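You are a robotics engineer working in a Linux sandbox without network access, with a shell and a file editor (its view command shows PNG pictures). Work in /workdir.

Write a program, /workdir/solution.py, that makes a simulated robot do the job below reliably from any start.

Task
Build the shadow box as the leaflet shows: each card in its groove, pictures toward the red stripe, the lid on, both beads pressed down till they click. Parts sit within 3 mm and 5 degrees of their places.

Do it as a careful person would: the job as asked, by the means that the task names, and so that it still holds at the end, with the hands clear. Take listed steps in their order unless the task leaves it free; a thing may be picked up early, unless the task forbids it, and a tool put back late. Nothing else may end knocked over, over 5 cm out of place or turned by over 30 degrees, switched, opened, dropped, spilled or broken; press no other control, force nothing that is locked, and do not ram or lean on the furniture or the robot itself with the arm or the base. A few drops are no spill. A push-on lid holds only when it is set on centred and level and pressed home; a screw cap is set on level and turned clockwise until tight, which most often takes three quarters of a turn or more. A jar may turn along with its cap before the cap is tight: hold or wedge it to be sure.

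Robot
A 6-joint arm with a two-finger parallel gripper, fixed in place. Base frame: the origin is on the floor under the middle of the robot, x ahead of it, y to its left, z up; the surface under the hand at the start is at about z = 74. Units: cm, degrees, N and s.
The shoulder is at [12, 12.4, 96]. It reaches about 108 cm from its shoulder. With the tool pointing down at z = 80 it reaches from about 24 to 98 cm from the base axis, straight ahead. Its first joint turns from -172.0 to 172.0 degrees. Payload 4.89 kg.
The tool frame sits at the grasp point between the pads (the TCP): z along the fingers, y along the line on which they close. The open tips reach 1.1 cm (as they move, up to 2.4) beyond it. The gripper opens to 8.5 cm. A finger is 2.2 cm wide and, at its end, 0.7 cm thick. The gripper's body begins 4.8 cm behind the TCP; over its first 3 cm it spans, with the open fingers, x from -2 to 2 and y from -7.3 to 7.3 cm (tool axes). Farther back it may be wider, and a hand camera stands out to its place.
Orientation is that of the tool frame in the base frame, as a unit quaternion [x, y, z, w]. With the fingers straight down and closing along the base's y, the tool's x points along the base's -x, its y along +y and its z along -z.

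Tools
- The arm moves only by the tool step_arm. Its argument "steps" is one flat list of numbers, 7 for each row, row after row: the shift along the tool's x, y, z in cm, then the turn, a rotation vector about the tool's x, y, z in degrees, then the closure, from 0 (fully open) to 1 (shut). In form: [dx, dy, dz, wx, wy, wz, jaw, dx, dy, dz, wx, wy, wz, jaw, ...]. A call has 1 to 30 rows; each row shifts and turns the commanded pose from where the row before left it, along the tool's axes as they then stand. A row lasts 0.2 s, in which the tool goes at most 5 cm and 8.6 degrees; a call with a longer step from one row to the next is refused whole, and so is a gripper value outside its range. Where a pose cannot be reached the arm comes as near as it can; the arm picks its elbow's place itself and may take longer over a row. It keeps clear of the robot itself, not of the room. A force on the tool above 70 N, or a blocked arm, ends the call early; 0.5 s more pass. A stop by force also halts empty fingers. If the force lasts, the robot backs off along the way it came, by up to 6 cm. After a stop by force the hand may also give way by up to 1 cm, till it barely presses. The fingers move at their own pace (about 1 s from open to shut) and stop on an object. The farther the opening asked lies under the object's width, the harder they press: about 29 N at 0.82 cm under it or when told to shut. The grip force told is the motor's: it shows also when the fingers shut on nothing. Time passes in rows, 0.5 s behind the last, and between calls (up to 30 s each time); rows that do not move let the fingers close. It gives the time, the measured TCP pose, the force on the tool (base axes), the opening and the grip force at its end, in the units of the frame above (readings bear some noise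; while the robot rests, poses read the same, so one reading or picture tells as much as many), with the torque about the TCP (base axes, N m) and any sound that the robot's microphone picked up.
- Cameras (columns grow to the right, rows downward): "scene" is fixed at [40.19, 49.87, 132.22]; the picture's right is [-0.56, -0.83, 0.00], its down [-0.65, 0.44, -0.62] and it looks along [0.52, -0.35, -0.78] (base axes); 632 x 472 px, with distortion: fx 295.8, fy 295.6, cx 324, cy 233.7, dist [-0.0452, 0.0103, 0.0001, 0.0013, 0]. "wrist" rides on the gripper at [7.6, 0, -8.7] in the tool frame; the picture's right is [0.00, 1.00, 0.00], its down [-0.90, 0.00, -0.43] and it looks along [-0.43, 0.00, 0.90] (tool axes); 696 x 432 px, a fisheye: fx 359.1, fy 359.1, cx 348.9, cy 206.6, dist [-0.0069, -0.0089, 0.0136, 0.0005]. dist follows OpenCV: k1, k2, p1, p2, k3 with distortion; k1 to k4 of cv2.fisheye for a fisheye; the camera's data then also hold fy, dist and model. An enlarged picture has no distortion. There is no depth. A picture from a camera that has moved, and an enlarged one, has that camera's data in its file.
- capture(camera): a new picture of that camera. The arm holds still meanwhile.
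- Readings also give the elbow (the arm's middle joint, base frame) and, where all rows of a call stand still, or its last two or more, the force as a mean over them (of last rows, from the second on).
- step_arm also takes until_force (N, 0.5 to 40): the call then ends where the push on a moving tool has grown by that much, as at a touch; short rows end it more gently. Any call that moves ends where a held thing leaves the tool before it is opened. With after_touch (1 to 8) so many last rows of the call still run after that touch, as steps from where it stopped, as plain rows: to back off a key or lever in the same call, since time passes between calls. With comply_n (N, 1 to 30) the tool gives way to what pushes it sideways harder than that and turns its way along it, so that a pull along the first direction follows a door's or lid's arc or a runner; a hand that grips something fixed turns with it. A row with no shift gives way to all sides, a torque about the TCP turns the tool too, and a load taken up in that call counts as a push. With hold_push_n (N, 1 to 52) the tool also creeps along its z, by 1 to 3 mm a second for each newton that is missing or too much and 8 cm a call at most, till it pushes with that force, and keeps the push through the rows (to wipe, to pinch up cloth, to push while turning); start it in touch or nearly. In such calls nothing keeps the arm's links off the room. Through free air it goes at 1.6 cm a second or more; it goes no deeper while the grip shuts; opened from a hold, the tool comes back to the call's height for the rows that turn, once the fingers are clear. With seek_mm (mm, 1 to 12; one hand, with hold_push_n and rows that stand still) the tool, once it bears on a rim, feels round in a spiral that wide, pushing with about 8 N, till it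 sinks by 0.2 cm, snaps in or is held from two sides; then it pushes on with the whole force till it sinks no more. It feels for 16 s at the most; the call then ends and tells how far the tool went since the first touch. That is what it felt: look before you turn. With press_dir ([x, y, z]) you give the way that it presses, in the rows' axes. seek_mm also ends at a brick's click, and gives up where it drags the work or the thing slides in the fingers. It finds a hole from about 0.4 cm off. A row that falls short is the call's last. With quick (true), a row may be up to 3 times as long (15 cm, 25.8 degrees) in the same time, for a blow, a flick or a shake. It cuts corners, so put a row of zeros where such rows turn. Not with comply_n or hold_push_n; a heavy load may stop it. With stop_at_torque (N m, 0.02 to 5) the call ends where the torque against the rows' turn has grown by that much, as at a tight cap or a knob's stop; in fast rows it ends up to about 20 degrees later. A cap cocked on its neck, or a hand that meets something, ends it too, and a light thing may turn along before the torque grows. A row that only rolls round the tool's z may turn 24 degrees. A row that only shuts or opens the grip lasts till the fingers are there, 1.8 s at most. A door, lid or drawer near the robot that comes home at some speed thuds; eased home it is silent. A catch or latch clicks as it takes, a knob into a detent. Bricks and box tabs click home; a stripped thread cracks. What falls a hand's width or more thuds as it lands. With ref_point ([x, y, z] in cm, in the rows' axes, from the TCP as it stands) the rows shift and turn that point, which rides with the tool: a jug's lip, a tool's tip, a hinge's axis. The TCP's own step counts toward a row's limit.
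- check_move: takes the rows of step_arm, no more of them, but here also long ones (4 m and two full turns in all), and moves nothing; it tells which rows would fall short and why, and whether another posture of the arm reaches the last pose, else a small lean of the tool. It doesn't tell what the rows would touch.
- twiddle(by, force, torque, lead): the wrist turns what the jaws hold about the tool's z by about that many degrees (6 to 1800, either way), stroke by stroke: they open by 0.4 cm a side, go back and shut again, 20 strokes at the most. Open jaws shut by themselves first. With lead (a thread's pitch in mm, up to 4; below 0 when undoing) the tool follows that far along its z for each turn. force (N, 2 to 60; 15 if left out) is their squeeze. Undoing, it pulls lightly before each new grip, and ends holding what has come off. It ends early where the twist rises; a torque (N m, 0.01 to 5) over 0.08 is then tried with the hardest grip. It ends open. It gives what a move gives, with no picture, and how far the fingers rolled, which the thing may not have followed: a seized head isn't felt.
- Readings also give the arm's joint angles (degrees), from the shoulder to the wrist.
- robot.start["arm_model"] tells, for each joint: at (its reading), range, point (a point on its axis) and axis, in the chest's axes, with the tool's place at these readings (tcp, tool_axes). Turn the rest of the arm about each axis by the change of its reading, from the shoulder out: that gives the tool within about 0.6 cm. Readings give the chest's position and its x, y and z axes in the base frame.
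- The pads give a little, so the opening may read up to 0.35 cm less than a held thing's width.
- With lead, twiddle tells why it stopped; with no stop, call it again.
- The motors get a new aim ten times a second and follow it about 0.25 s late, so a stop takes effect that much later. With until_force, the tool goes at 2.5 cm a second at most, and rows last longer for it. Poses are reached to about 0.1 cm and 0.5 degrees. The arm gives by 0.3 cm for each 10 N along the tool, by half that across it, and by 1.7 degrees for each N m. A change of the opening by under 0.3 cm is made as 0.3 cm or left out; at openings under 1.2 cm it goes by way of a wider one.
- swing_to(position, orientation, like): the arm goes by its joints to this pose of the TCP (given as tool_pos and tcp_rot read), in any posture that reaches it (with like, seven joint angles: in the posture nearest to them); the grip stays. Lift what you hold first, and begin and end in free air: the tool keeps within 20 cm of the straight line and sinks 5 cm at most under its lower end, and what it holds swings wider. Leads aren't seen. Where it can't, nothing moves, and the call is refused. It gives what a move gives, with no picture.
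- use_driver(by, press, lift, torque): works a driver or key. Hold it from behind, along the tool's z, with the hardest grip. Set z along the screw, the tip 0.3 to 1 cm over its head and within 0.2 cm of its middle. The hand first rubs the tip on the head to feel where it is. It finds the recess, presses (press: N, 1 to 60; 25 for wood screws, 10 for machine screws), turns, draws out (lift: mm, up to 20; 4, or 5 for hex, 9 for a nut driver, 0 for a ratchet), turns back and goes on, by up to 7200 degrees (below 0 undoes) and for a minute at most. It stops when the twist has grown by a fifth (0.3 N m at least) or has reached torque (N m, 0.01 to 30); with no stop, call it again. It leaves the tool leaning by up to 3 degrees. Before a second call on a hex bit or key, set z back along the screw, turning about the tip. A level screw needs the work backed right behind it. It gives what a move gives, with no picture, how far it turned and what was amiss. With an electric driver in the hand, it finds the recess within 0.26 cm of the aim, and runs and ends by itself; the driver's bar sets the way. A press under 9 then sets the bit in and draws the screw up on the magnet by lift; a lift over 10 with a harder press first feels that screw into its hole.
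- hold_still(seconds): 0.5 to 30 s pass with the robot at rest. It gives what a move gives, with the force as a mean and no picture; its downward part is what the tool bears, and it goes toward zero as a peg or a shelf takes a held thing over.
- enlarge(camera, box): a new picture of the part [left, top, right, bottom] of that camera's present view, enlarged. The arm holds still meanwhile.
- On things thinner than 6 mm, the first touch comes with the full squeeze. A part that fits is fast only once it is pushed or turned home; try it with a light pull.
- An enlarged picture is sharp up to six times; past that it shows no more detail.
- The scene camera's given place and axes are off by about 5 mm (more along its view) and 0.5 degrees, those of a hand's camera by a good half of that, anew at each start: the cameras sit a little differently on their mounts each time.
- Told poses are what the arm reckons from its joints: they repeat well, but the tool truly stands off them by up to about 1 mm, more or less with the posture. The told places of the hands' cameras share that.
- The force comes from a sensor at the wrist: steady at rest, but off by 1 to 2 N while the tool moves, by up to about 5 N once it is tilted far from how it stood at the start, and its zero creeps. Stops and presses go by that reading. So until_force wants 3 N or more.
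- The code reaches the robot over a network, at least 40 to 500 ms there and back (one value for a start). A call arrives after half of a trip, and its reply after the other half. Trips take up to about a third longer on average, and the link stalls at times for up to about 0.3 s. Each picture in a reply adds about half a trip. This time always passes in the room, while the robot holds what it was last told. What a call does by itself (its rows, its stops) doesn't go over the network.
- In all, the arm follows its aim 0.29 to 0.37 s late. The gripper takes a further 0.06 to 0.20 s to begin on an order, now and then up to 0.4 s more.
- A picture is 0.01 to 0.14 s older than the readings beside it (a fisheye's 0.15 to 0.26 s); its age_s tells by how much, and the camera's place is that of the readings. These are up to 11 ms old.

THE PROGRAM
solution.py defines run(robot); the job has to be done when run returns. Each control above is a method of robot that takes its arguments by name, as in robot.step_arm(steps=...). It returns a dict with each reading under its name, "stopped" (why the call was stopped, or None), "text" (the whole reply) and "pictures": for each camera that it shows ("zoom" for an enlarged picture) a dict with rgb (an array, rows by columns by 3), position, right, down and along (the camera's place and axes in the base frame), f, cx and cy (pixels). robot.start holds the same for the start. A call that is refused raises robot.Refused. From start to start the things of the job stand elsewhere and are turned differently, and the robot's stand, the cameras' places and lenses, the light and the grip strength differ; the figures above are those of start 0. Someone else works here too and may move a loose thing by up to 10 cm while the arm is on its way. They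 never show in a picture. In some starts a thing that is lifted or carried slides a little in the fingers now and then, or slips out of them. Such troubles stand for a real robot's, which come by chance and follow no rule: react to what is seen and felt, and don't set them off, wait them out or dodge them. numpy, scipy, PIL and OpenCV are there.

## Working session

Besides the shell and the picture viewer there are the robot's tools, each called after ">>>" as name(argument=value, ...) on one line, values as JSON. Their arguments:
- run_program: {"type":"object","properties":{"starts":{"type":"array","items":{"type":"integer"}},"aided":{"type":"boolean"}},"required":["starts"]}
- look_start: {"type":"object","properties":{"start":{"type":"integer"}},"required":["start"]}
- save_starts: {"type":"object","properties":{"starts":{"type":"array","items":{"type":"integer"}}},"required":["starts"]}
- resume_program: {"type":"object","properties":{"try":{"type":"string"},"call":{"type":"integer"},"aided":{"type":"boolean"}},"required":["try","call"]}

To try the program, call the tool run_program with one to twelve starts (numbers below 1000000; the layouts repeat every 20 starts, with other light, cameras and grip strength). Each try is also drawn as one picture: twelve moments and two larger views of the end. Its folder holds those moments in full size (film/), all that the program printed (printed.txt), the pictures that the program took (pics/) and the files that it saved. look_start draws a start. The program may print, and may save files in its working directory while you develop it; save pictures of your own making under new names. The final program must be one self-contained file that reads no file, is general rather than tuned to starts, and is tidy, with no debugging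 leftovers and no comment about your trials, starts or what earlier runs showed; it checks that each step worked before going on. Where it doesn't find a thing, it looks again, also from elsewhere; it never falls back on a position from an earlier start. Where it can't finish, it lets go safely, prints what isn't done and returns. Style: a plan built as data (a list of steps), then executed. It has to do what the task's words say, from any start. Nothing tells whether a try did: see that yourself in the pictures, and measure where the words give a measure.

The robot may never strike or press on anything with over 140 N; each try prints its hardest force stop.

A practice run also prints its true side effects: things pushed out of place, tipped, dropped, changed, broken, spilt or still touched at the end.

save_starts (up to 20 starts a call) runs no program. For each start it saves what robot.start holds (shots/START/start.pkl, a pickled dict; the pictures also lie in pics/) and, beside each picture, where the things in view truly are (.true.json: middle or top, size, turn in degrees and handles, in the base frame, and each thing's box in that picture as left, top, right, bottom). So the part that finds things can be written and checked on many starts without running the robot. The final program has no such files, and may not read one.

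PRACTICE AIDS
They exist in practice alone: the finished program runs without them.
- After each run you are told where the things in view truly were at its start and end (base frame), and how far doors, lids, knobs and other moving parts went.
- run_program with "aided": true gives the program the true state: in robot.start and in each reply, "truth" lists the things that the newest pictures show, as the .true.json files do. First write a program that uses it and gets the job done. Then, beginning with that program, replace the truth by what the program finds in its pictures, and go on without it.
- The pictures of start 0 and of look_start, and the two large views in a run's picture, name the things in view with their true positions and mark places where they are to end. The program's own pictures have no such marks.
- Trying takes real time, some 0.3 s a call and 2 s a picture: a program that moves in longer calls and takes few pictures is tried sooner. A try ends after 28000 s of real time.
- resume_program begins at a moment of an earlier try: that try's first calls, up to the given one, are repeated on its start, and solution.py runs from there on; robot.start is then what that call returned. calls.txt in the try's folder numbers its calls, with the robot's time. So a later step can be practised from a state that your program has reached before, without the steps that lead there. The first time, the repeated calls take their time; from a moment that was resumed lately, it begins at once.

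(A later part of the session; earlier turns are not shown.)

```bash
cd /workdir && wc -l src/*.py dev/dbg.py && cat build.sh && cat src/00_head.py src/10_geometry.py src/20_models.py
```

```text
   75 src/00_head.py
  131 src/10_geometry.py
  113 src/20_models.py
  370 src/30_vision.py
  151 src/50_arm.py
  225 src/55_bench.py
  283 src/60_job.py
   89 dev/dbg.py
 1437 total
#!/bin/bash
cd /workdir; cat src/*.py > dev/sol.py; cp dev/sol.py solution.py
for f in "$@"; do cat dev/$f.py >> solution.py; done
"""Builds the shadow box: six cards into their grooves, the lid on, both beads pressed home.

Lengths are in cm, angles in degrees, poses are 4 x 4 matrices. The kit's frame has its origin on the
board under the middle of the case, x away from the red stripe, y to the left and z up. A card's frame
has its origin in the card's middle, x toward its top edge and z out of its picture.
"""
from collections import namedtuple
from functools import cached_property, lru_cache
from itertools import permutations, product

import cv2
import numpy as np
from numpy.linalg import inv, norm
from scipy.spatial.transform import Rotation

# The leaflet's steps. Grooves count from the back; pegs are left (1) and right (-1).
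PLAN = [
    ("insert_card", "yellow sunset card", 0),
    ("insert_card", "purple hill card", 1),
    ("insert_card", "red town card", 2),
    ("insert_card", "green tree card", 3),
    ("insert_card", "blue river card", 4),
    ("insert_card", "cream arch card", 5),
    ("put_lid_on", "lid"),
    ("press_bead_on", "first bead", 1),
    ("press_bead_on", "second bead", -1),
]
ATTEMPTS = 8

# ---------------------------------------------------------------- the kit's and the hand's measures

TABLE_Z = 74.0
BOARD_THICKNESS = 1.05
BOARD = (-9.5, 15.5, -42.0, 42.0)
WORK_LIMIT_BACK, WORK_LIMIT_RIGHT = 43.0, -64.0
CASE_HALF = (6.2, 8.1)
CASE_FLOOR, CASE_TOP = 1.6, 11.8
GROOVE_PITCH = 1.9
PEG_Y, PEG_TOP = 7.3, 13.4
STANDS = [(11.5, 29.0), (11.5, -18.0), (2.5, 21.0), (2.5, -18.0), (-6.5, 18.0), (-6.5, -18.0)]
STAND_HEIGHT = 1.55
CARD_HALF, CARD_THICKNESS = (5.0, 6.4), 0.2
LID_THICKNESS, KNOB_RADIUS, KNOB_TOP = 0.6, 1.1, 3.1
LEAFLET_HALF, LEAFLET_DEPTH, LEAFLET_HEIGHT = 21.0, 19.3, 26.5
CARD_BACK_TINT = (0.17, -0.2)
BEAD_RADIUS = 1.0
BEAD_PROFILE = [(-1.0, 0.76), (-0.7, 0.93), (0.22, 0.955), (0.75, 0.74), (0.96, 0.33), (1.0, 0.02)]

# What tells the cards apart: the lines of their windows or prints, as (to the left, above the foot).
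WINDOW = [(5.45, 5.4), (5.45, 8.8), (-5.45, 8.8), (-5.45, 5.4)]
CARD_LINES = {
    "yellow sunset card": [[(2.0, 7.7), (1.7, 8.45), (-0.3, 8.45), (-0.6, 7.85), (2.0, 7.7)],
                           [(4.4, 6.95), (4.1, 7.6), (2.1, 7.7), (1.75, 7.0), (4.4, 6.95)],
                           [(5.0, 2.85), (-5.0, 3.1)], [(5.0, 2.1), (-5.0, 2.35)]],
    "purple hill card": [WINDOW, [(5.45, 4.7), (2.75, 6.6), (1.3, 5.4), (0, 4.8), (-1.45, 5.5), (-2.75, 5.0),
                                  (-4.1, 5.8), (-5.45, 5.25)]],
    "red town card": [WINDOW] + [[(5.45 - 1.36 * i, z), (4.77 - 1.36 * i, z + 0.6), (4.09 - 1.36 * i, z)]
                                 for i, z in enumerate((3.65, 4.15, 3.35, 4.65, 3.55, 3.95, 3.15, 3.8))],
    "green tree card": [WINDOW, [(5.0, 2.35), (4.07, 6.0), (3.15, 2.4), (-3.15, 2.4), (-4.07, 5.2), (-5.0, 2.35)]],
    "blue river card": [WINDOW, [(5.2, 1.5), (1.3, 1.5)], [(0.95, 2.1), (0, 3.8), (-0.95, 2.1)],
                        [(-1.3, 1.5), (-5.2, 1.5)]],
    "cream arch card": [[(5.45 * np.cos(a), 6.2 + 2.6 * np.sin(a)) for a in np.linspace(0, np.pi, 13)],
                        [(5.2, 0.8), (-5.2, 0.8)]],
}

SHOULDER_OFFSET = 12.7
FULL_OPENING = 8.5
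TIP = 2.4
CAMERA_PLACE, CAMERA_PITCH = (7.62, 0.0, -8.68), 25.44


class Trouble(Exception):
    """A step didn't work; it may be tried again."""


# ---------------------------------------------------------------- poses and shapes

def shift(x=0.0, y=0.0, z=0.0):
    T = np.eye(4)
    T[:3, 3] = x, y, z
    return T


def nudge(v):
    """The pose of a shift v[:3] and a rotation vector v[3:6] in degrees."""
    T = shift(*v[:3])
    T[:3, :3] = cv2.Rodrigues(np.radians(np.asarray(v[3:6], float)))[0]
    return T


def nudges(vs):
    poses = np.tile(np.eye(4), (len(vs), 1, 1))
    poses[:, :3, 3], poses[:, :3, :3] = vs[:, :3], Rotation.from_rotvec(vs[:, 3:], degrees=True).as_matrix()
    return poses


def spin(axis, degrees):
    return nudge(degrees * np.eye(6)[3 + "xyz".index(axis)])


def step_between(A, B):
    """The six numbers v with A @ nudge(v) == B."""
    D = inv(A) @ B
    return np.r_[D[:3, 3], Rotation.from_matrix(D[:3, :3]).as_rotvec(degrees=True)]


def carry(T, points):
    return np.asarray(points, float) @ T[:3, :3].T + T[:3, 3]


def carry_all(poses, points):
    return points @ poses[:, :3, :3].transpose(0, 2, 1) + poses[:, None, :3, 3]


def unit(v):
    return v / (norm(v, axis=-1, keepdims=True) + 1e-12)


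def framed(axes, position):
    """The pose with these three axes, made exactly square."""
    u, _, vt = np.linalg.svd(np.transpose(axes))
    T = shift(*position)
    T[:3, :3] = u @ vt
    return T


def pointing_down(heading, lean=0.0):
    """Fingers down and the camera's side toward `heading`; the hand leans to that side by `lean`."""
    return spin("z", heading) @ spin("x", 180) @ spin("y", -lean)


def heading_of(T):
    return np.degrees(np.arctan2(T[1, 0], T[0, 0]))


def tilt_of(T):
    return np.degrees(np.arccos(np.clip(T[2, 2], -1, 1)))


def near(A, B, distance, angle):
    v = step_between(A, B)
    return norm(v[:3]) < distance and norm(v[3:]) < angle


def prism(outline, axis, low, high):
    """Edges and bounding planes (normal, offset) of a convex outline drawn out along an axis."""
    n = len(outline)
    corners = np.zeros((2, n, 3))
    corners[:, :, [i for i in range(3) if i != axis]] = outline
    corners[:, :, axis] = [[min(low, high)], [max(low, high)]]
    following = np.roll(corners, -1, axis=1)
    edges = np.concatenate([np.stack(corners, 1), np.stack([corners, following], 2).reshape(-1, 2, 3)])
    along = np.eye(3)[axis]
    normals = unit(np.cross(along, following[0] - corners[0]))
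    normals *= np.sign(normals[0] @ (corners[0, 0] - corners[0].mean(0)))
    normals = np.vstack([normals, along, -along])
    return edges, np.c_[normals, (corners.reshape(-1, 3) @ normals.T).max(0)]


def block(x0, x1, y0, y1, z0, z1):
    return prism([(x0, y0), (x1, y0), (x1, y1), (x0, y1)], 2, z0, z1)


def ring(x, y, z, radius, n=16):
    a = np.linspace(0, 2 * np.pi, n + 1)
    points = np.c_[np.cos(a), np.sin(a), 0 * a] * radius / np.cos(np.pi / n) + (x, y, z)
    return np.stack([points[:-1], points[1:]], 1)


def moved_solids(T, solids):
    return [np.c_[s[:, :3] @ T[:3, :3].T, s[:, 3] + s[:, :3] @ T[:3, :3].T @ T[:3, 3]] for s in solids]


def distance_to(solids, points):
    """A lower bound of each point's distance from the nearest solid; below zero inside."""
    return np.min([(points @ s[:, :3].T - s[:, 3]).max(-1) for s in solids], axis=0)


def first_hit(eye, rays, solids):
    """How many times its length each ray from the eye runs till it enters a solid."""
    nearest = np.full(len(rays), np.inf)
    for s in solids:
        rate = rays @ s[:, :3].T
        rate[np.abs(rate) < 1e-9] = 1e-9
        t = (s[:, 3] - 0.012 - s[:, :3] @ eye) / rate
        enters, leaves = np.where(rate < 0, t, 0).max(1), np.where(rate > 0, t, np.inf).min(1)
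        nearest = np.where(enters < leaves, np.minimum(nearest, enters), nearest)
    return nearest


class Shape:
    """Points along a thing's edges, and the convex solids that it is made of."""

    def __init__(self, edges, solids, spacing, least=1):
        points, tangents = [], []
        for a, b in np.concatenate(edges):
            n = max(least, int(norm(b - a) / spacing))
            points.append(a + np.outer((np.arange(n) + 0.5) / n, b - a))
            tangents.append(np.tile(unit(b - a), (n, 1)))
        self.points, self.tangents, self.solids = np.vstack(points), np.vstack(tangents), solids

    @classmethod
    def of(cls, parts, spacing, least=1):
        return cls([p[0] for p in parts], [p[1] for p in parts], spacing, least)


def case_shape():
    (wide, long), floor, top = CASE_HALF, CASE_FLOOR, CASE_TOP
    parts = [block(-wide, wide, -long, long, 0, floor)]
    for side in (1, -1):
        wall = [(6.48, floor), (long, floor), (long, top - 0.24), (long - 0.15, top), (6.63, top), (6.48, top - 0.24)]
        parts.append(prism([(side * y, z) for y, z in wall], 0, -wide, wide))
        for i in range(-3, 4):
            a, b = np.clip(i * GROOVE_PITCH + np.array([-0.8, 0.8]), -6.15, 6.15)
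            rib = [(a, floor), (b, floor), (b, top - 0.38), (b - 0.25, top), (a + 0.25, top), (a, top - 0.38)]
            parts.append(prism(rib, 1, side * 5.88, side * 6.48))
    return Shape.of(parts, 0.35)


def stand_shape():
    top = STAND_HEIGHT
    jaw = [(0.125, 0), (0.93, 0), (0.93, top - 0.28), (0.8, top), (0.26, top), (0.125, top - 0.28)]
    return Shape.of([prism([(a * x, z) for x, z in jaw], 1, b * 5.2, b * 6.4) for a in (1, -1) for b in (1, -1)], 0.2)


def card_block():
    high, wide = CARD_HALF
    return block(-high, high, -wide, wide, -CARD_THICKNESS / 2, CARD_THICKNESS / 2)


def card_lines(lines):
    edges = [[(up - CARD_HALF[0], left, face * CARD_THICKNESS / 2) for left, up in pair]
             for line in lines for pair in zip(line, line[1:]) for face in (1, -1)]
    return Shape([np.array(edges)], [card_block()[1]], 0.25)


def lid_shape():
    """Its origin is the middle of the underside."""
    (wide, long), top = CASE_HALF, LID_THICKNESS
    edges = [block(-wide, wide, -long, long, 0, top)[0]]
    solids = [block(-wide, wide, -1.3, 1.3, 0, top)[1],
              prism(ring(0, 0, 0, KNOB_RADIUS, 8)[:, 0, :2], 2, 0, KNOB_TOP)[1]]
    for side in (1, -1):
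        edges += [block(-5, 5, side * 1.3, side * 5.6, 0, top)[0], ring(0, side * PEG_Y, top, 0.405)]
        solids += [block(side * 5, side * wide, -long, long, 0, top)[1],
                   block(-wide, wide, side * 5.6, side * long, 0, top)[1]]
    return Shape(edges, solids, 0.25)


def bead_shape():
    """Its origin is its middle; the hole is at the bottom."""
    octagon = ring(0, 0, 0, BEAD_RADIUS - 0.05, 8)[:, 0, :2]
    return Shape([ring(0, 0, z, radius, 32) for z, radius in BEAD_PROFILE], [prism(octagon, 2, -1, 1)[1]], 1)


def leaflet_shape():
    """Its origin is the middle of the printed face's lower edge."""
    side = [(0, 0), (LEAFLET_DEPTH, 0), (LEAFLET_DEPTH / 2, LEAFLET_HEIGHT)]
    return Shape.of([prism(side, 1, -LEAFLET_HALF, LEAFLET_HALF)], 0.7)


def ground_solids():
    return [block(-200, 200, -200, 200, -50, -BOARD_THICKNESS)[1], block(*BOARD, -2, 0)[1]]


def fitting_solids():
    """The case and the stands in the rough, and the bounds of the place of work."""
    wide, long = CASE_HALF
    parts = [block(-wide, wide, -long, long, 0, CASE_FLOOR), block(WORK_LIMIT_BACK, 200, -200, 200, 0, 200),
             block(-20, 200, -200, WORK_LIMIT_RIGHT, 0, 200)]
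    for s in (1, -1):
        parts += [block(-wide, wide, s * 5.88, s * long, 0, CASE_TOP),
                  block(-0.35, 0.35, s * PEG_Y - 0.35, s * PEG_Y + 0.35, 0, PEG_TOP)]
        parts += [block(x - 0.93, x + 0.93, y + s * 5.2, y + s * 6.4, 0, STAND_HEIGHT) for x, y in STANDS]
    return [solid for _, solid in parts]


def tip_reach(opening):
    return TIP - 1.3 * (opening / FULL_OPENING) ** 3


def finger_solids(opening):
    """What the fingers hide from the hand's camera, in the tool's frame."""
    half, tip = opening / 2, tip_reach(opening)
    solids = [block(-4, 2.4, -4, 4, -9, -4.3)[1]]
    for side in (1, -1):
        solids += [block(-1.2, 1.2, side * (half - 0.1), side * (half + 1.5), tip - 4.2, tip + 0.1)[1],
                   block(-2.1, 2.1, side * (half - 1.2), side * (half + 3.4), -8, tip - 3.7)[1]]
    return solids


@lru_cache
def hand_balls(opening):
    """Balls (x, y, z, radius) that fill the hand, in the tool's frame."""
    half, tip, share = opening / 2, tip_reach(opening), opening / FULL_OPENING
    knuckles = np.linspace((half + 1.3, tip - 3.6), (half + 2.55, tip - 5.05), 3).tolist()
    knuckles += np.linspace(knuckles[-1], (5.55 + 0.7 * share, -6.35 - 2.4 * share), 4).tolist()
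    finger = [*product((-1.1, 1.1), (half, half + 0.6), [tip], [0]),
              *product(np.linspace(-0.8, 0.8, 4), [half + 0.3], tip - np.arange(0.3, 3.7, 0.5), [0.3]),
              *product((-0.6, 0.6), [half + 0.9], tip - np.arange(1.4, 3.7, 0.7), [0.5]),
              *[(x, y, z, 0.9) for x in (-1, 1) for y, z in knuckles]]
    body = [*product((-0.7, 0.7), np.linspace(-3.6, 3.6, 5), (-6.1, -8), [1.4]),
            *product([0], [0], np.arange(-9.5, -27, -2), [4.4]),
            *product((5, 6.8, 8.6, 10.4), (-1.2, 1.2), (-8.4, -10.4, -12.4), [1.5]),
            *product([-4.5], (-1, 1), (-8, -10.5), [1.8])]
    return np.vstack([finger, np.array(finger) * (1, -1, 1, 1), body])


CASE, STAND, LID, BEAD, LEAFLET = case_shape(), stand_shape(), lid_shape(), bead_shape(), leaflet_shape()
CARD, CARD_EDGE_ON = Shape.of([card_block()], 0.25), Shape.of([card_block()], 1.2, least=7)
CARD_MARKS = {name: card_lines(lines) for name, lines in CARD_LINES.items()}
BOARD_SHAPE = Shape.of([block(*BOARD, -BOARD_THICKNESS, 0)], 0.8)
GROUND, FITTINGS = ground_solids(), fitting_solids()
MOUNT = shift(*CAMERA_PLACE) @ spin("y", -CAMERA_PITCH) @ spin("z", 90)
UPRIGHT = shift(z=CARD_HALF[0]) @ spin("y", -90)
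BEAD_RESTS = [np.eye(4), spin("y", 180)] + [spin("z", a) @ spin("y", b) for a in range(0, 360, 30) for b in (90, 148)]
FLIPS = [np.eye(4), spin("x", 180), spin("y", 180), spin("z", 180)]
```

```bash
cd /workdir && cat src/30_vision.py
```

```text
# ---------------------------------------------------------------- pictures

class View:
    """A picture and its camera. `lens` corrects what is told: shift, turn and focal length in percent."""

    def __init__(self, picture, opening=None, lens=np.zeros(7)):
        self.picture, self.lens = picture, lens
        self.told = framed([picture[k] for k in ("right", "down", "along")], picture["position"])
        self.fingers = [] if opening is None else finger_solids(opening)
        self.log = cv2.GaussianBlur(np.log(picture["rgb"].astype(np.float32) + 20), (0, 0), 0.8)
        self.size = np.array(self.log.shape[1::-1])

    @property
    def pose(self):
        return self.told @ nudge(self.lens)

    @property
    def eye(self):
        return self.pose[:3, 3]

    @property
    def tool(self):
        return self.told @ inv(MOUNT)

    def scale(self, point):
        """Pixels to a cm at this point."""
        return self.picture["f"] / norm(point - self.eye, axis=-1)

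    def pixels(self, points, lens=None):
        """Where points of the base frame show in the picture."""
        lens, p = self.lens if lens is None else lens, self.picture
        x, y, z = np.moveaxis(carry(inv(self.told @ nudge(lens)), points), -1, 0)
        z = np.maximum(z, 1e-3)
        a, b, d = x / z, y / z, p.get("dist")
        r2 = a * a + b * b + 1e-12
        if d is not None and p["model"] == "fisheye":
            t = np.arctan(np.sqrt(r2))
            k = t * np.polyval([*d[3::-1], 1], t * t) / np.sqrt(r2)
            a, b = a * k, b * k
        elif d is not None:
            k = np.polyval([d[4], d[1], d[0], 1], np.minimum(r2, 3))
            a, b = (a * k + 2 * d[2] * a * b + d[3] * (r2 + 2 * a * a),
                    b * k + 2 * d[3] * a * b + d[2] * (r2 + 2 * b * b))
        gain = 1 + lens[6] / 100
        return np.stack([p["cx"] + gain * p["f"] * a, p["cy"] + gain * p.get("fy", p["f"]) * b], -1)

    def rays(self, uv):
        """The directions in which places of an enlarged picture lie."""
        p = self.picture
        flat = (np.asarray(uv) - (p["cx"], p["cy"])) / (p["f"] * (1 + self.lens[6] / 100))
        return unit(np.insert(flat, 2, 1, axis=-1)) @ self.pose[:3, :3].T

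    def sees(self, points, solids=()):
        """Which points lie in the picture, behind neither the fingers nor the solids."""
        uv = self.pixels(points)
        seen = np.all((uv > 3) & (uv < self.size - 4), axis=1)
        cover = moved_solids(self.tool, self.fingers) + list(solids)
        seen[seen] = first_hit(self.eye, points[seen] - self.eye, cover) > 1
        return seen

    def sample(self, uv):
        """The logarithm of the colour at a two-dimensional array of pixel places."""
        return cv2.remap(self.log, uv.astype(np.float32), None, cv2.INTER_LINEAR, borderMode=cv2.BORDER_REPLICATE)

    @cached_property
    def grain(self):
        """For each pixel the doubled angle of the edge there, as a vector that is near 1 long at a clear edge."""
        gx, gy = (cv2.Sobel(self.log, cv2.CV_32F, i, 1 - i, scale=1 / 8) for i in (1, 0))
        xx, yy, xy = (gx * gx).sum(2), (gy * gy).sum(2), (gx * gy).sum(2)
        return np.dstack([yy - xx, -2 * xy]) / (xx + yy + 0.03 ** 2)[..., None]

    def agreement(self, a, b, blur):
        """How well edges of the picture run from points a toward points b close by, within `blur` cm."""
        uv = self.pixels(a)
        x, y = np.moveaxis(unit(self.pixels(b) - uv), -1, 0)
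        grain = cv2.GaussianBlur(self.grain, (0, 0), blur * np.median(self.scale(a[:, 0])))
        column, row = np.moveaxis(np.clip(np.round(uv), -1, self.size).astype(int), -1, 0)
        grain = np.pad(grain, ((0, 1), (0, 1), (0, 0)))[row, column]
        return grain[..., 0] * (x * x - y * y) + grain[..., 1] * 2 * x * y

    def edges_near(self, points, tangents, radius):
        """For each point of an edge: the picture's edge beside it, its normal, and whether there is one."""
        uv = self.pixels(points)
        along = self.pixels(points + 0.01 * tangents) - uv
        end_on = norm(along, axis=1) < 0.002 * self.scale(points)
        along = unit(along)
        normal = along[:, ::-1] * (-1, 1)
        offsets = np.arange(-radius - 1, radius + 1.01, 0.5)
        line = uv[:, None] + offsets[:, None] * normal[:, None]
        profile = np.mean([self.sample(line + t * along[:, None]) for t in (-3, -1.5, 0, 1.5, 3)], axis=0)
        slope = norm(profile[:, 2:] - profile[:, :-2], axis=2)
        before, here, after = slope[:, :-2], slope[:, 1:-1], slope[:, 2:]
        peaks, offsets = np.where((here > before) & (here >= after), here, 0), offsets[2:-2]
        weight = np.minimum(peaks, 0.15) * np.exp(-(offsets / radius) ** 2)
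        best = np.arange(len(uv)), weight.argmax(1)
        fine = 0.25 * (before[best] - after[best]) / np.minimum(before[best] - 2 * here[best] + after[best], -1e-6)
        return uv + (offsets[best[1]] + fine)[:, None] * normal, normal, (peaks[best] > 0.035) & ~end_on


def solve(residuals, x, spread, steps):
    """Gauss-Newton steps that let outliers count little; x is drawn to zero by its `spread`."""
    for _ in range(steps):
        r = residuals(x)
        J = np.stack([(residuals(x + d) - r) / 1e-3 for d in 1e-3 * np.eye(len(x))], 1)
        weight, pull = 0.1 / (1 + r * r), 1 / np.square(spread)
        x = x - np.linalg.solve(J.T @ (J * weight[:, None]) + np.diag(pull), J.T @ (r * weight) + pull * x)
    return x


def fit_edges(views, shape, pose_of, x, spread, radii, cover=(), lens_of=lambda x: None):
    """Lays a shape, whose pose is a function of x, on the edges of pictures.

    Returns x and the support: the share of the shape's visible points that have an edge right at them.
    """
    def gaps(x):
        return np.concatenate([((view.pixels(carry(pose_of(x), points), lens_of(x)) - uv) * normal).sum(1)
                               for view, points, uv, normal in matches])

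    for radius in radii:
        T, matches, visible = pose_of(x), [], 0
        for view in views:
            view.lens = view.lens if lens_of(x) is None else lens_of(x)
            seen = view.sees(carry(T, shape.points), moved_solids(T, shape.solids) + list(cover))
            if seen.any():
                points, tangents = shape.points[seen], shape.tangents[seen] @ T[:3, :3].T
                uv, normal, found = view.edges_near(carry(T, points), tangents, radius)
                matches.append((view, points[found], uv[found], normal[found]))
                visible += len(points)
        if visible < 8:
            return x, 0.0
        x = solve(lambda x: gaps(x) * 4 / radius, x, spread, 3)
    return x, np.sum(np.abs(gaps(x)) < 1.2) / (visible + 0.03 * len(views) * len(shape.points))


def fit_pose(views, shape, guess, spread, radii, cover=()):
    """The pose of a shape near a guess, and its support."""
    x, support = fit_edges(views, shape, lambda x: guess @ nudge(x), np.zeros(6), spread, radii, cover)
    return guess @ nudge(x), support


def scores(view, points, tangents, poses, blur):
    """For each pose of these edge points, how well the view bears it out."""
    return view.agreement(carry_all(poses, points), carry_all(poses, points + 0.01 * tangents), blur).mean(1)


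def search_pose(views, shape, guess, spread, blur, cover=()):
    """Tries many poses round a guess, then ever closer round the best, and fits the winner."""
    random, solids = np.random.default_rng(0), moved_solids(guess, shape.solids) + list(cover)
    seen = [random.permutation(np.flatnonzero(view.sees(carry(guess, shape.points), solids)))[:150] for view in views]
    best = guess[None]
    for scale in 0.6 ** np.arange(5):
        poses = np.repeat(best, 2000 // len(best), axis=0) @ nudges(random.normal(size=(2000, 6)) * spread * scale)
        score = sum((len(i) * scores(view, shape.points[i], shape.tangents[i], poses, blur * scale)
                     for view, i in zip(views, seen) if len(i)), np.zeros(len(poses)))
        best = poses[np.argsort(-score)[:40]]
    return fit_pose(views, shape, best[0], spread, (5, 3, 2), cover)


def calibrate(views, kit, cover):
    """The correction of the hand's camera and the kit's pose on which views of the case agree, and the support."""
    def kit_of(x):
        return kit @ nudge([*x[7:10], 0, 0, x[10]])

    def gaps(x):
        return np.concatenate([view.pixels(carry(kit_of(x), points), x[:7]) - uv for view, uv in places]).ravel() / 10

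    points, spread = CASE.points[::10], [0.3] * 6 + [0.6] + [1] * 4
    singly = [search_pose([view], CASE, kit, [0.5, 0.5, 0.4, 0.3, 0.3, 0.7], 0.3, cover) for view in views]
    places = [(view, view.pixels(carry(pose, points))) for view, (pose, _) in zip(views, singly)]
    x, support = fit_edges(views, CASE, kit_of, solve(gaps, np.zeros(11), spread, 6), spread, (5, 3, 2), cover,
                           lens_of=lambda x: x[:7])
    return x[:7], kit_of(x), support


def match_flat(view, area, reach, cell, headings, feature, patches):
    """Searches the plane of the pose `area`, within `reach` (x, y) of it, for a pattern of rectangles.

    A patch is (x0, x1, y0, y1, weight); the weighted means of the feature are summed. Returns pose and score.
    """
    margin = np.abs(np.array(patches)[:, :4]).max() + cell
    half = int((np.hypot(*reach) + margin) / cell)
    n, pad = 2 * half + 1, int(margin / cell)
    grid = np.dstack([*np.meshgrid(*[np.arange(-half, half + 1) * cell] * 2, indexing="ij"), np.zeros((n, n))])
    points = carry(area, grid)
    seen = view.sees(points.reshape(-1, 3)).reshape(n, n)
    if not seen.any():
        return area, 0.0
    values = feature(view.sample(view.pixels(points)))
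    values = np.where(seen, values - np.median(values[seen]), 0).astype(np.float32)
    inner, best = grid[pad:n - pad, pad:n - pad], (area, -np.inf)
    for heading in headings:
        sums = cv2.integral(cv2.warpAffine(values, cv2.getRotationMatrix2D((half, half), -heading, 1), (n, n)))
        score = 0
        for *bounds, weight in patches:
            i0, i1, j0, j1 = np.round(np.array(bounds) / cell + 0.5).astype(int) + pad
            window = [[sums[i:i + n - 2 * pad, j:j + n - 2 * pad] for j in (j0, j1)] for i in (i0, i1)]
            score += weight * (window[1][1] - window[1][0] - window[0][1] + window[0][0]) / ((i1 - i0) * (j1 - j0))
        score[np.any(np.abs(carry(spin("z", heading), inner)[..., :2]) > reach, axis=2)] = -np.inf
        at = np.unravel_index(score.argmax(), score.shape)
        if score[at] > best[1]:
            best = area @ spin("z", heading) @ shift(*inner[at]), score[at]
    return best


def redness(log):
    return log[..., 0] - log[..., 1]


def find_board(view):
    """The rough pose of the light board on the table, its back away from the robot, and the support."""
    x0, x1, y0, y1 = BOARD
    wide = (x1 - x0) / 2
    patches = [(-wide, wide, y0, y1, 1), (-wide - 3, -wide, y0, y1, -0.35), (wide, wide + 3, y0, y1, -0.35),
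               (-wide, wide, y0 - 3, y0, -0.15), (-wide, wide, y1, y1 + 3, -0.15)]

    def wood(log):
        return np.minimum(redness(log), np.percentile(redness(view.log), 80)) + 0.15 * log[..., 1].clip(4.5, 5.3)

    area = shift(45, 0, TABLE_Z + BOARD_THICKNESS)
    pose, _ = match_flat(view, area, (50, 85), 1.0, np.arange(-90, 90, 2), wood, patches)
    if pose[:2, 0] @ pose[:2, 3] < 0:
        pose = pose @ spin("z", 180)
    return fit_pose([view], BOARD_SHAPE, pose @ shift(wide - x1), [3, 3, 0.01, 0.01, 0.01, 3], (8, 5, 3, 2))


def find_leaflet(view, kit):
    """The pose of the white leaflet behind the board, and the support."""
    w = LEAFLET_HALF
    patches = [(0, 3, -w, w, 1), (-2, 0, -w, w, -0.5), (0, 3, -w - 5, -w - 1, -0.25), (0, 3, w + 1, w + 5, -0.25)]
    area = kit @ shift(BOARD[1] + 9, 0, -BOARD_THICKNESS)
    pose, _ = match_flat(view, area, (8, 20), 0.5, np.arange(-20, 21, 2), lambda log: log[..., 0], patches)
    return search_pose([view], LEAFLET, pose, [0.5, 1, 0.01, 0.01, 0.01, 1.5], 0.5)


def straight_edges(view):
    """The rays to both ends of the long straight edges in an enlarged picture."""
    layers = [np.clip((view.log[..., c] - 3) * 97, 0, 255).astype(np.uint8) for c in (0, 2)]
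    found = [cv2.createLineSegmentDetector().detect(layer)[0] for layer in layers]
    rays = view.rays(np.vstack([np.zeros((0, 1, 4))] + [f for f in found if f is not None]).reshape(-1, 2, 2))
    return rays[norm(rays[:, 0] - rays[:, 1], axis=1) > 0.05]


def edges_in_space(views, known):
    """The end points of straight edges on which the views agree, and which lie on none of the known solids."""
    found = [np.zeros((0, 2, 3))]
    for (first, a), (second, b) in permutations(zip(views, map(straight_edges, views)), 2):
        planes = unit(np.cross(b[:, 0], b[:, 1]))
        ranges = (planes @ (second.eye - first.eye)) / (a @ planes.T + 1e-9)
        ends = (first.eye + ranges[..., None] * a[:, :, None]).transpose(0, 2, 1, 3)
        toward = unit(ends.mean(2) - second.eye)
        fits = np.all((ends[..., 2] > TABLE_Z - 0.3) & (ends[..., 2] < TABLE_Z + 26), axis=2)
        fits &= norm(toward - unit(b.sum(1)), axis=2) < 0.5 * norm(b[:, 0] - b[:, 1], axis=1)
        found.append(ends[fits & (norm(ends[:, :, 0] - ends[:, :, 1], axis=2) < 18)])
    ends = np.vstack(found)
    points = np.linspace(ends[:, 0], ends[:, 1], 9, axis=1)
    free = np.median(distance_to(known, points), axis=1) > 0.2
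    ends, points = ends[free], points[free]
    if not len(ends):
        return ends
    agreed = sum(view.agreement(points[:, :-1], points[:, 1:], 0.1).mean(1) for view in views) / len(views)
    return ends[np.argsort(-agreed * norm(ends[:, 0] - ends[:, 1], axis=1) ** 0.3)[:200]]


def find_plate(views, shape, half, ground, known):
    """A flat thing of this half size in any pose that keeps out of the known solids, and the support."""
    poses = []
    for ends, (along, across) in product(edges_in_space(views, known), (half, half[::-1])):
        for a, b in (ends, ends[::-1]):
            x = unit(b - a)
            y = unit(np.cross((0.01, 0.02, 1), x))
            rolls = nudges(np.outer(np.arange(0, 360, 6), (0, 0, 0, 1, 0, 0)))
            middle = shift(along, across) @ spin("z", 0 if along == half[0] else 90)
            poses.append(framed([x, y, np.cross(x, y)], a) @ rolls @ middle)
    if not poses:
        return None, 0.0
    poses = np.vstack(poses)
    poses[poses[:, 2, 2] < 0] @= spin("x", 180)
    rim = Shape.of([block(-half[0], half[0], -half[1], half[1], 0, 1e-3)], 1.5)
    poses = poses[distance_to(ground, carry_all(poses, rim.points[:4])).min(1) > -0.6]
    score = sum(scores(view, rim.points[4:], rim.tangents[4:], poses, 0.25) for view in views)
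    tried, best = [], (None, 0.0)
    for pose in poses[np.argsort(-score)[:1500]]:
        gaps = distance_to(known, carry(pose, rim.points))
        new = not any(near(pose, other @ flip, 0.7, 5) for other in tried for flip in FLIPS)
        if new and len(tried) < 6 and gaps.min() > -0.7 and np.median(gaps) > 0.15:
            tried.append(pose)
            face = shift(z=-shape.points[:, 2].max())
            result = search_pose(views, shape, pose @ face, [0.3, 0.3, 0.3, 2, 2, 2], 0.25, ground + known)
            best = max(best, result, key=lambda result: result[1])
    return best


def mark_score(views, name, pose, cover):
    """How well the lines of this card's window or print show at the pose."""
    marks, total = CARD_MARKS[name], [0.0] * 10
    for view in views:
        points = carry(pose, marks.points)
        seen = view.sees(points, moved_solids(pose, marks.solids) + cover)
        if seen.any() and abs(unit(view.eye - pose[:3, 3]) @ pose[:3, 2]) > 0.3:
            ahead = carry(pose, marks.points + 0.01 * marks.tangents)
            total += view.agreement(points[seen, None], ahead[seen, None], 0.08).ravel().tolist()
    return np.mean(total)


def printed_side(views, pose, cover):
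    """Above zero where the card's coloured face looks along the pose's z, below where its plain back does."""
    high, wide = CARD_HALF
    border = carry(pose, Shape.of([block(0.4 - high, high - 0.4, 0.45 - wide, wide - 0.45, 0, 1e-3)], 0.3).points)
    vote = 0.0
    for view in views:
        seen, facing = view.sees(border, cover), unit(view.eye - pose[:3, 3]) @ pose[:3, 2]
        if seen.sum() > 20 and abs(facing) > 0.3:
            log = view.sample(view.pixels(border[seen])[None])[0]
            tint = np.c_[redness(log), log[:, 2] - log[:, 1]]
            plain = np.mean(norm(tint - CARD_BACK_TINT, axis=1) < 0.13)
            vote += facing * seen.mean() * (1 if plain < 0.7 else -1)
    return vote


def red_patches(view):
    """The outlines of the red patches in a picture."""
    outlines, _ = cv2.findContours((redness(view.log) > 0.72).astype(np.uint8), cv2.RETR_EXTERNAL, cv2.CHAIN_APPROX_NONE)
    return [outline[:, 0] for outline in outlines if len(outline) > 25]


def spot_beads(view, solids):
    """The rough places of round red things of a bead's size that rest on the solids."""
    places = []
    for outline in red_patches(view):
        middle, radius = cv2.minEnclosingCircle(outline)
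        ray = view.rays([middle])
        place = view.eye + ray[0] * (min(first_hit(view.eye, ray, solids)[0], 200) - BEAD_RADIUS / abs(ray[0, 2]))
        if 0.75 < radius / view.scale(place) / BEAD_RADIUS < 1.7 and cv2.contourArea(outline) > 1.8 * radius ** 2:
            places.append(place)
    return places


def hole_vote(view, pose):
    """Above zero where a dark hole shows just as this pose of the bead has it, below where it fails to."""
    if unit(pose[:3, 3] - view.eye) @ pose[:3, 2] < 0.3:
        return 0.0
    rings = np.array([ring(0, 0, BEAD_PROFILE[0][0], radius)[:, 0] for radius in (0.2, 0.56)])
    inside, around = view.sample(view.pixels(carry(pose, rings)))[..., 0]
    return np.clip(around - inside, 0, 0.4).mean() - 0.12


def fit_bead(views, guesses, spread):
    """The bead's pose by its outlines, starting from each of the guesses, and the support."""
    compass = np.linspace(0, 2 * np.pi, 36, endpoint=False)
    compass, place, outlines = np.array([np.cos(compass), np.sin(compass)]), guesses[0][:3, 3], []
    for view in views:
        patches = [p for p in red_patches(view) if np.ptp(p, axis=0).min() > view.scale(place)]
        if not patches:
            return guesses[0], 0.0
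        outline = min(patches, key=lambda p: norm(p.mean(0) - view.pixels(place)))
        outlines.append((outline @ compass).max(0) + 0.5)

    def gaps(pose, aims):
        return np.concatenate([((view.pixels(carry(pose, BEAD.points)) @ compass).max(0) - outline) / view.scale(place)
                               + aim @ compass for view, outline, aim in zip(views, outlines, aims.reshape(-1, 2))])

    spread, results = [*spread, *[0.15 * (len(views) - 0.99)] * 2 * len(views)], []
    for guess in guesses:
        x = np.zeros(len(spread))
        for size in (0.3, 0.06, 0.015):
            x = solve(lambda x: gaps(guess @ nudge(x), x[6:]) / size, x, spread, 4)
        results.append((guess @ nudge(x), np.mean(np.exp(-(gaps(guess @ nudge(x), x[6:]) / 0.03) ** 2))))
    return max(results, key=lambda result: result[1] + sum(hole_vote(view, result[0]) for view in views))
```

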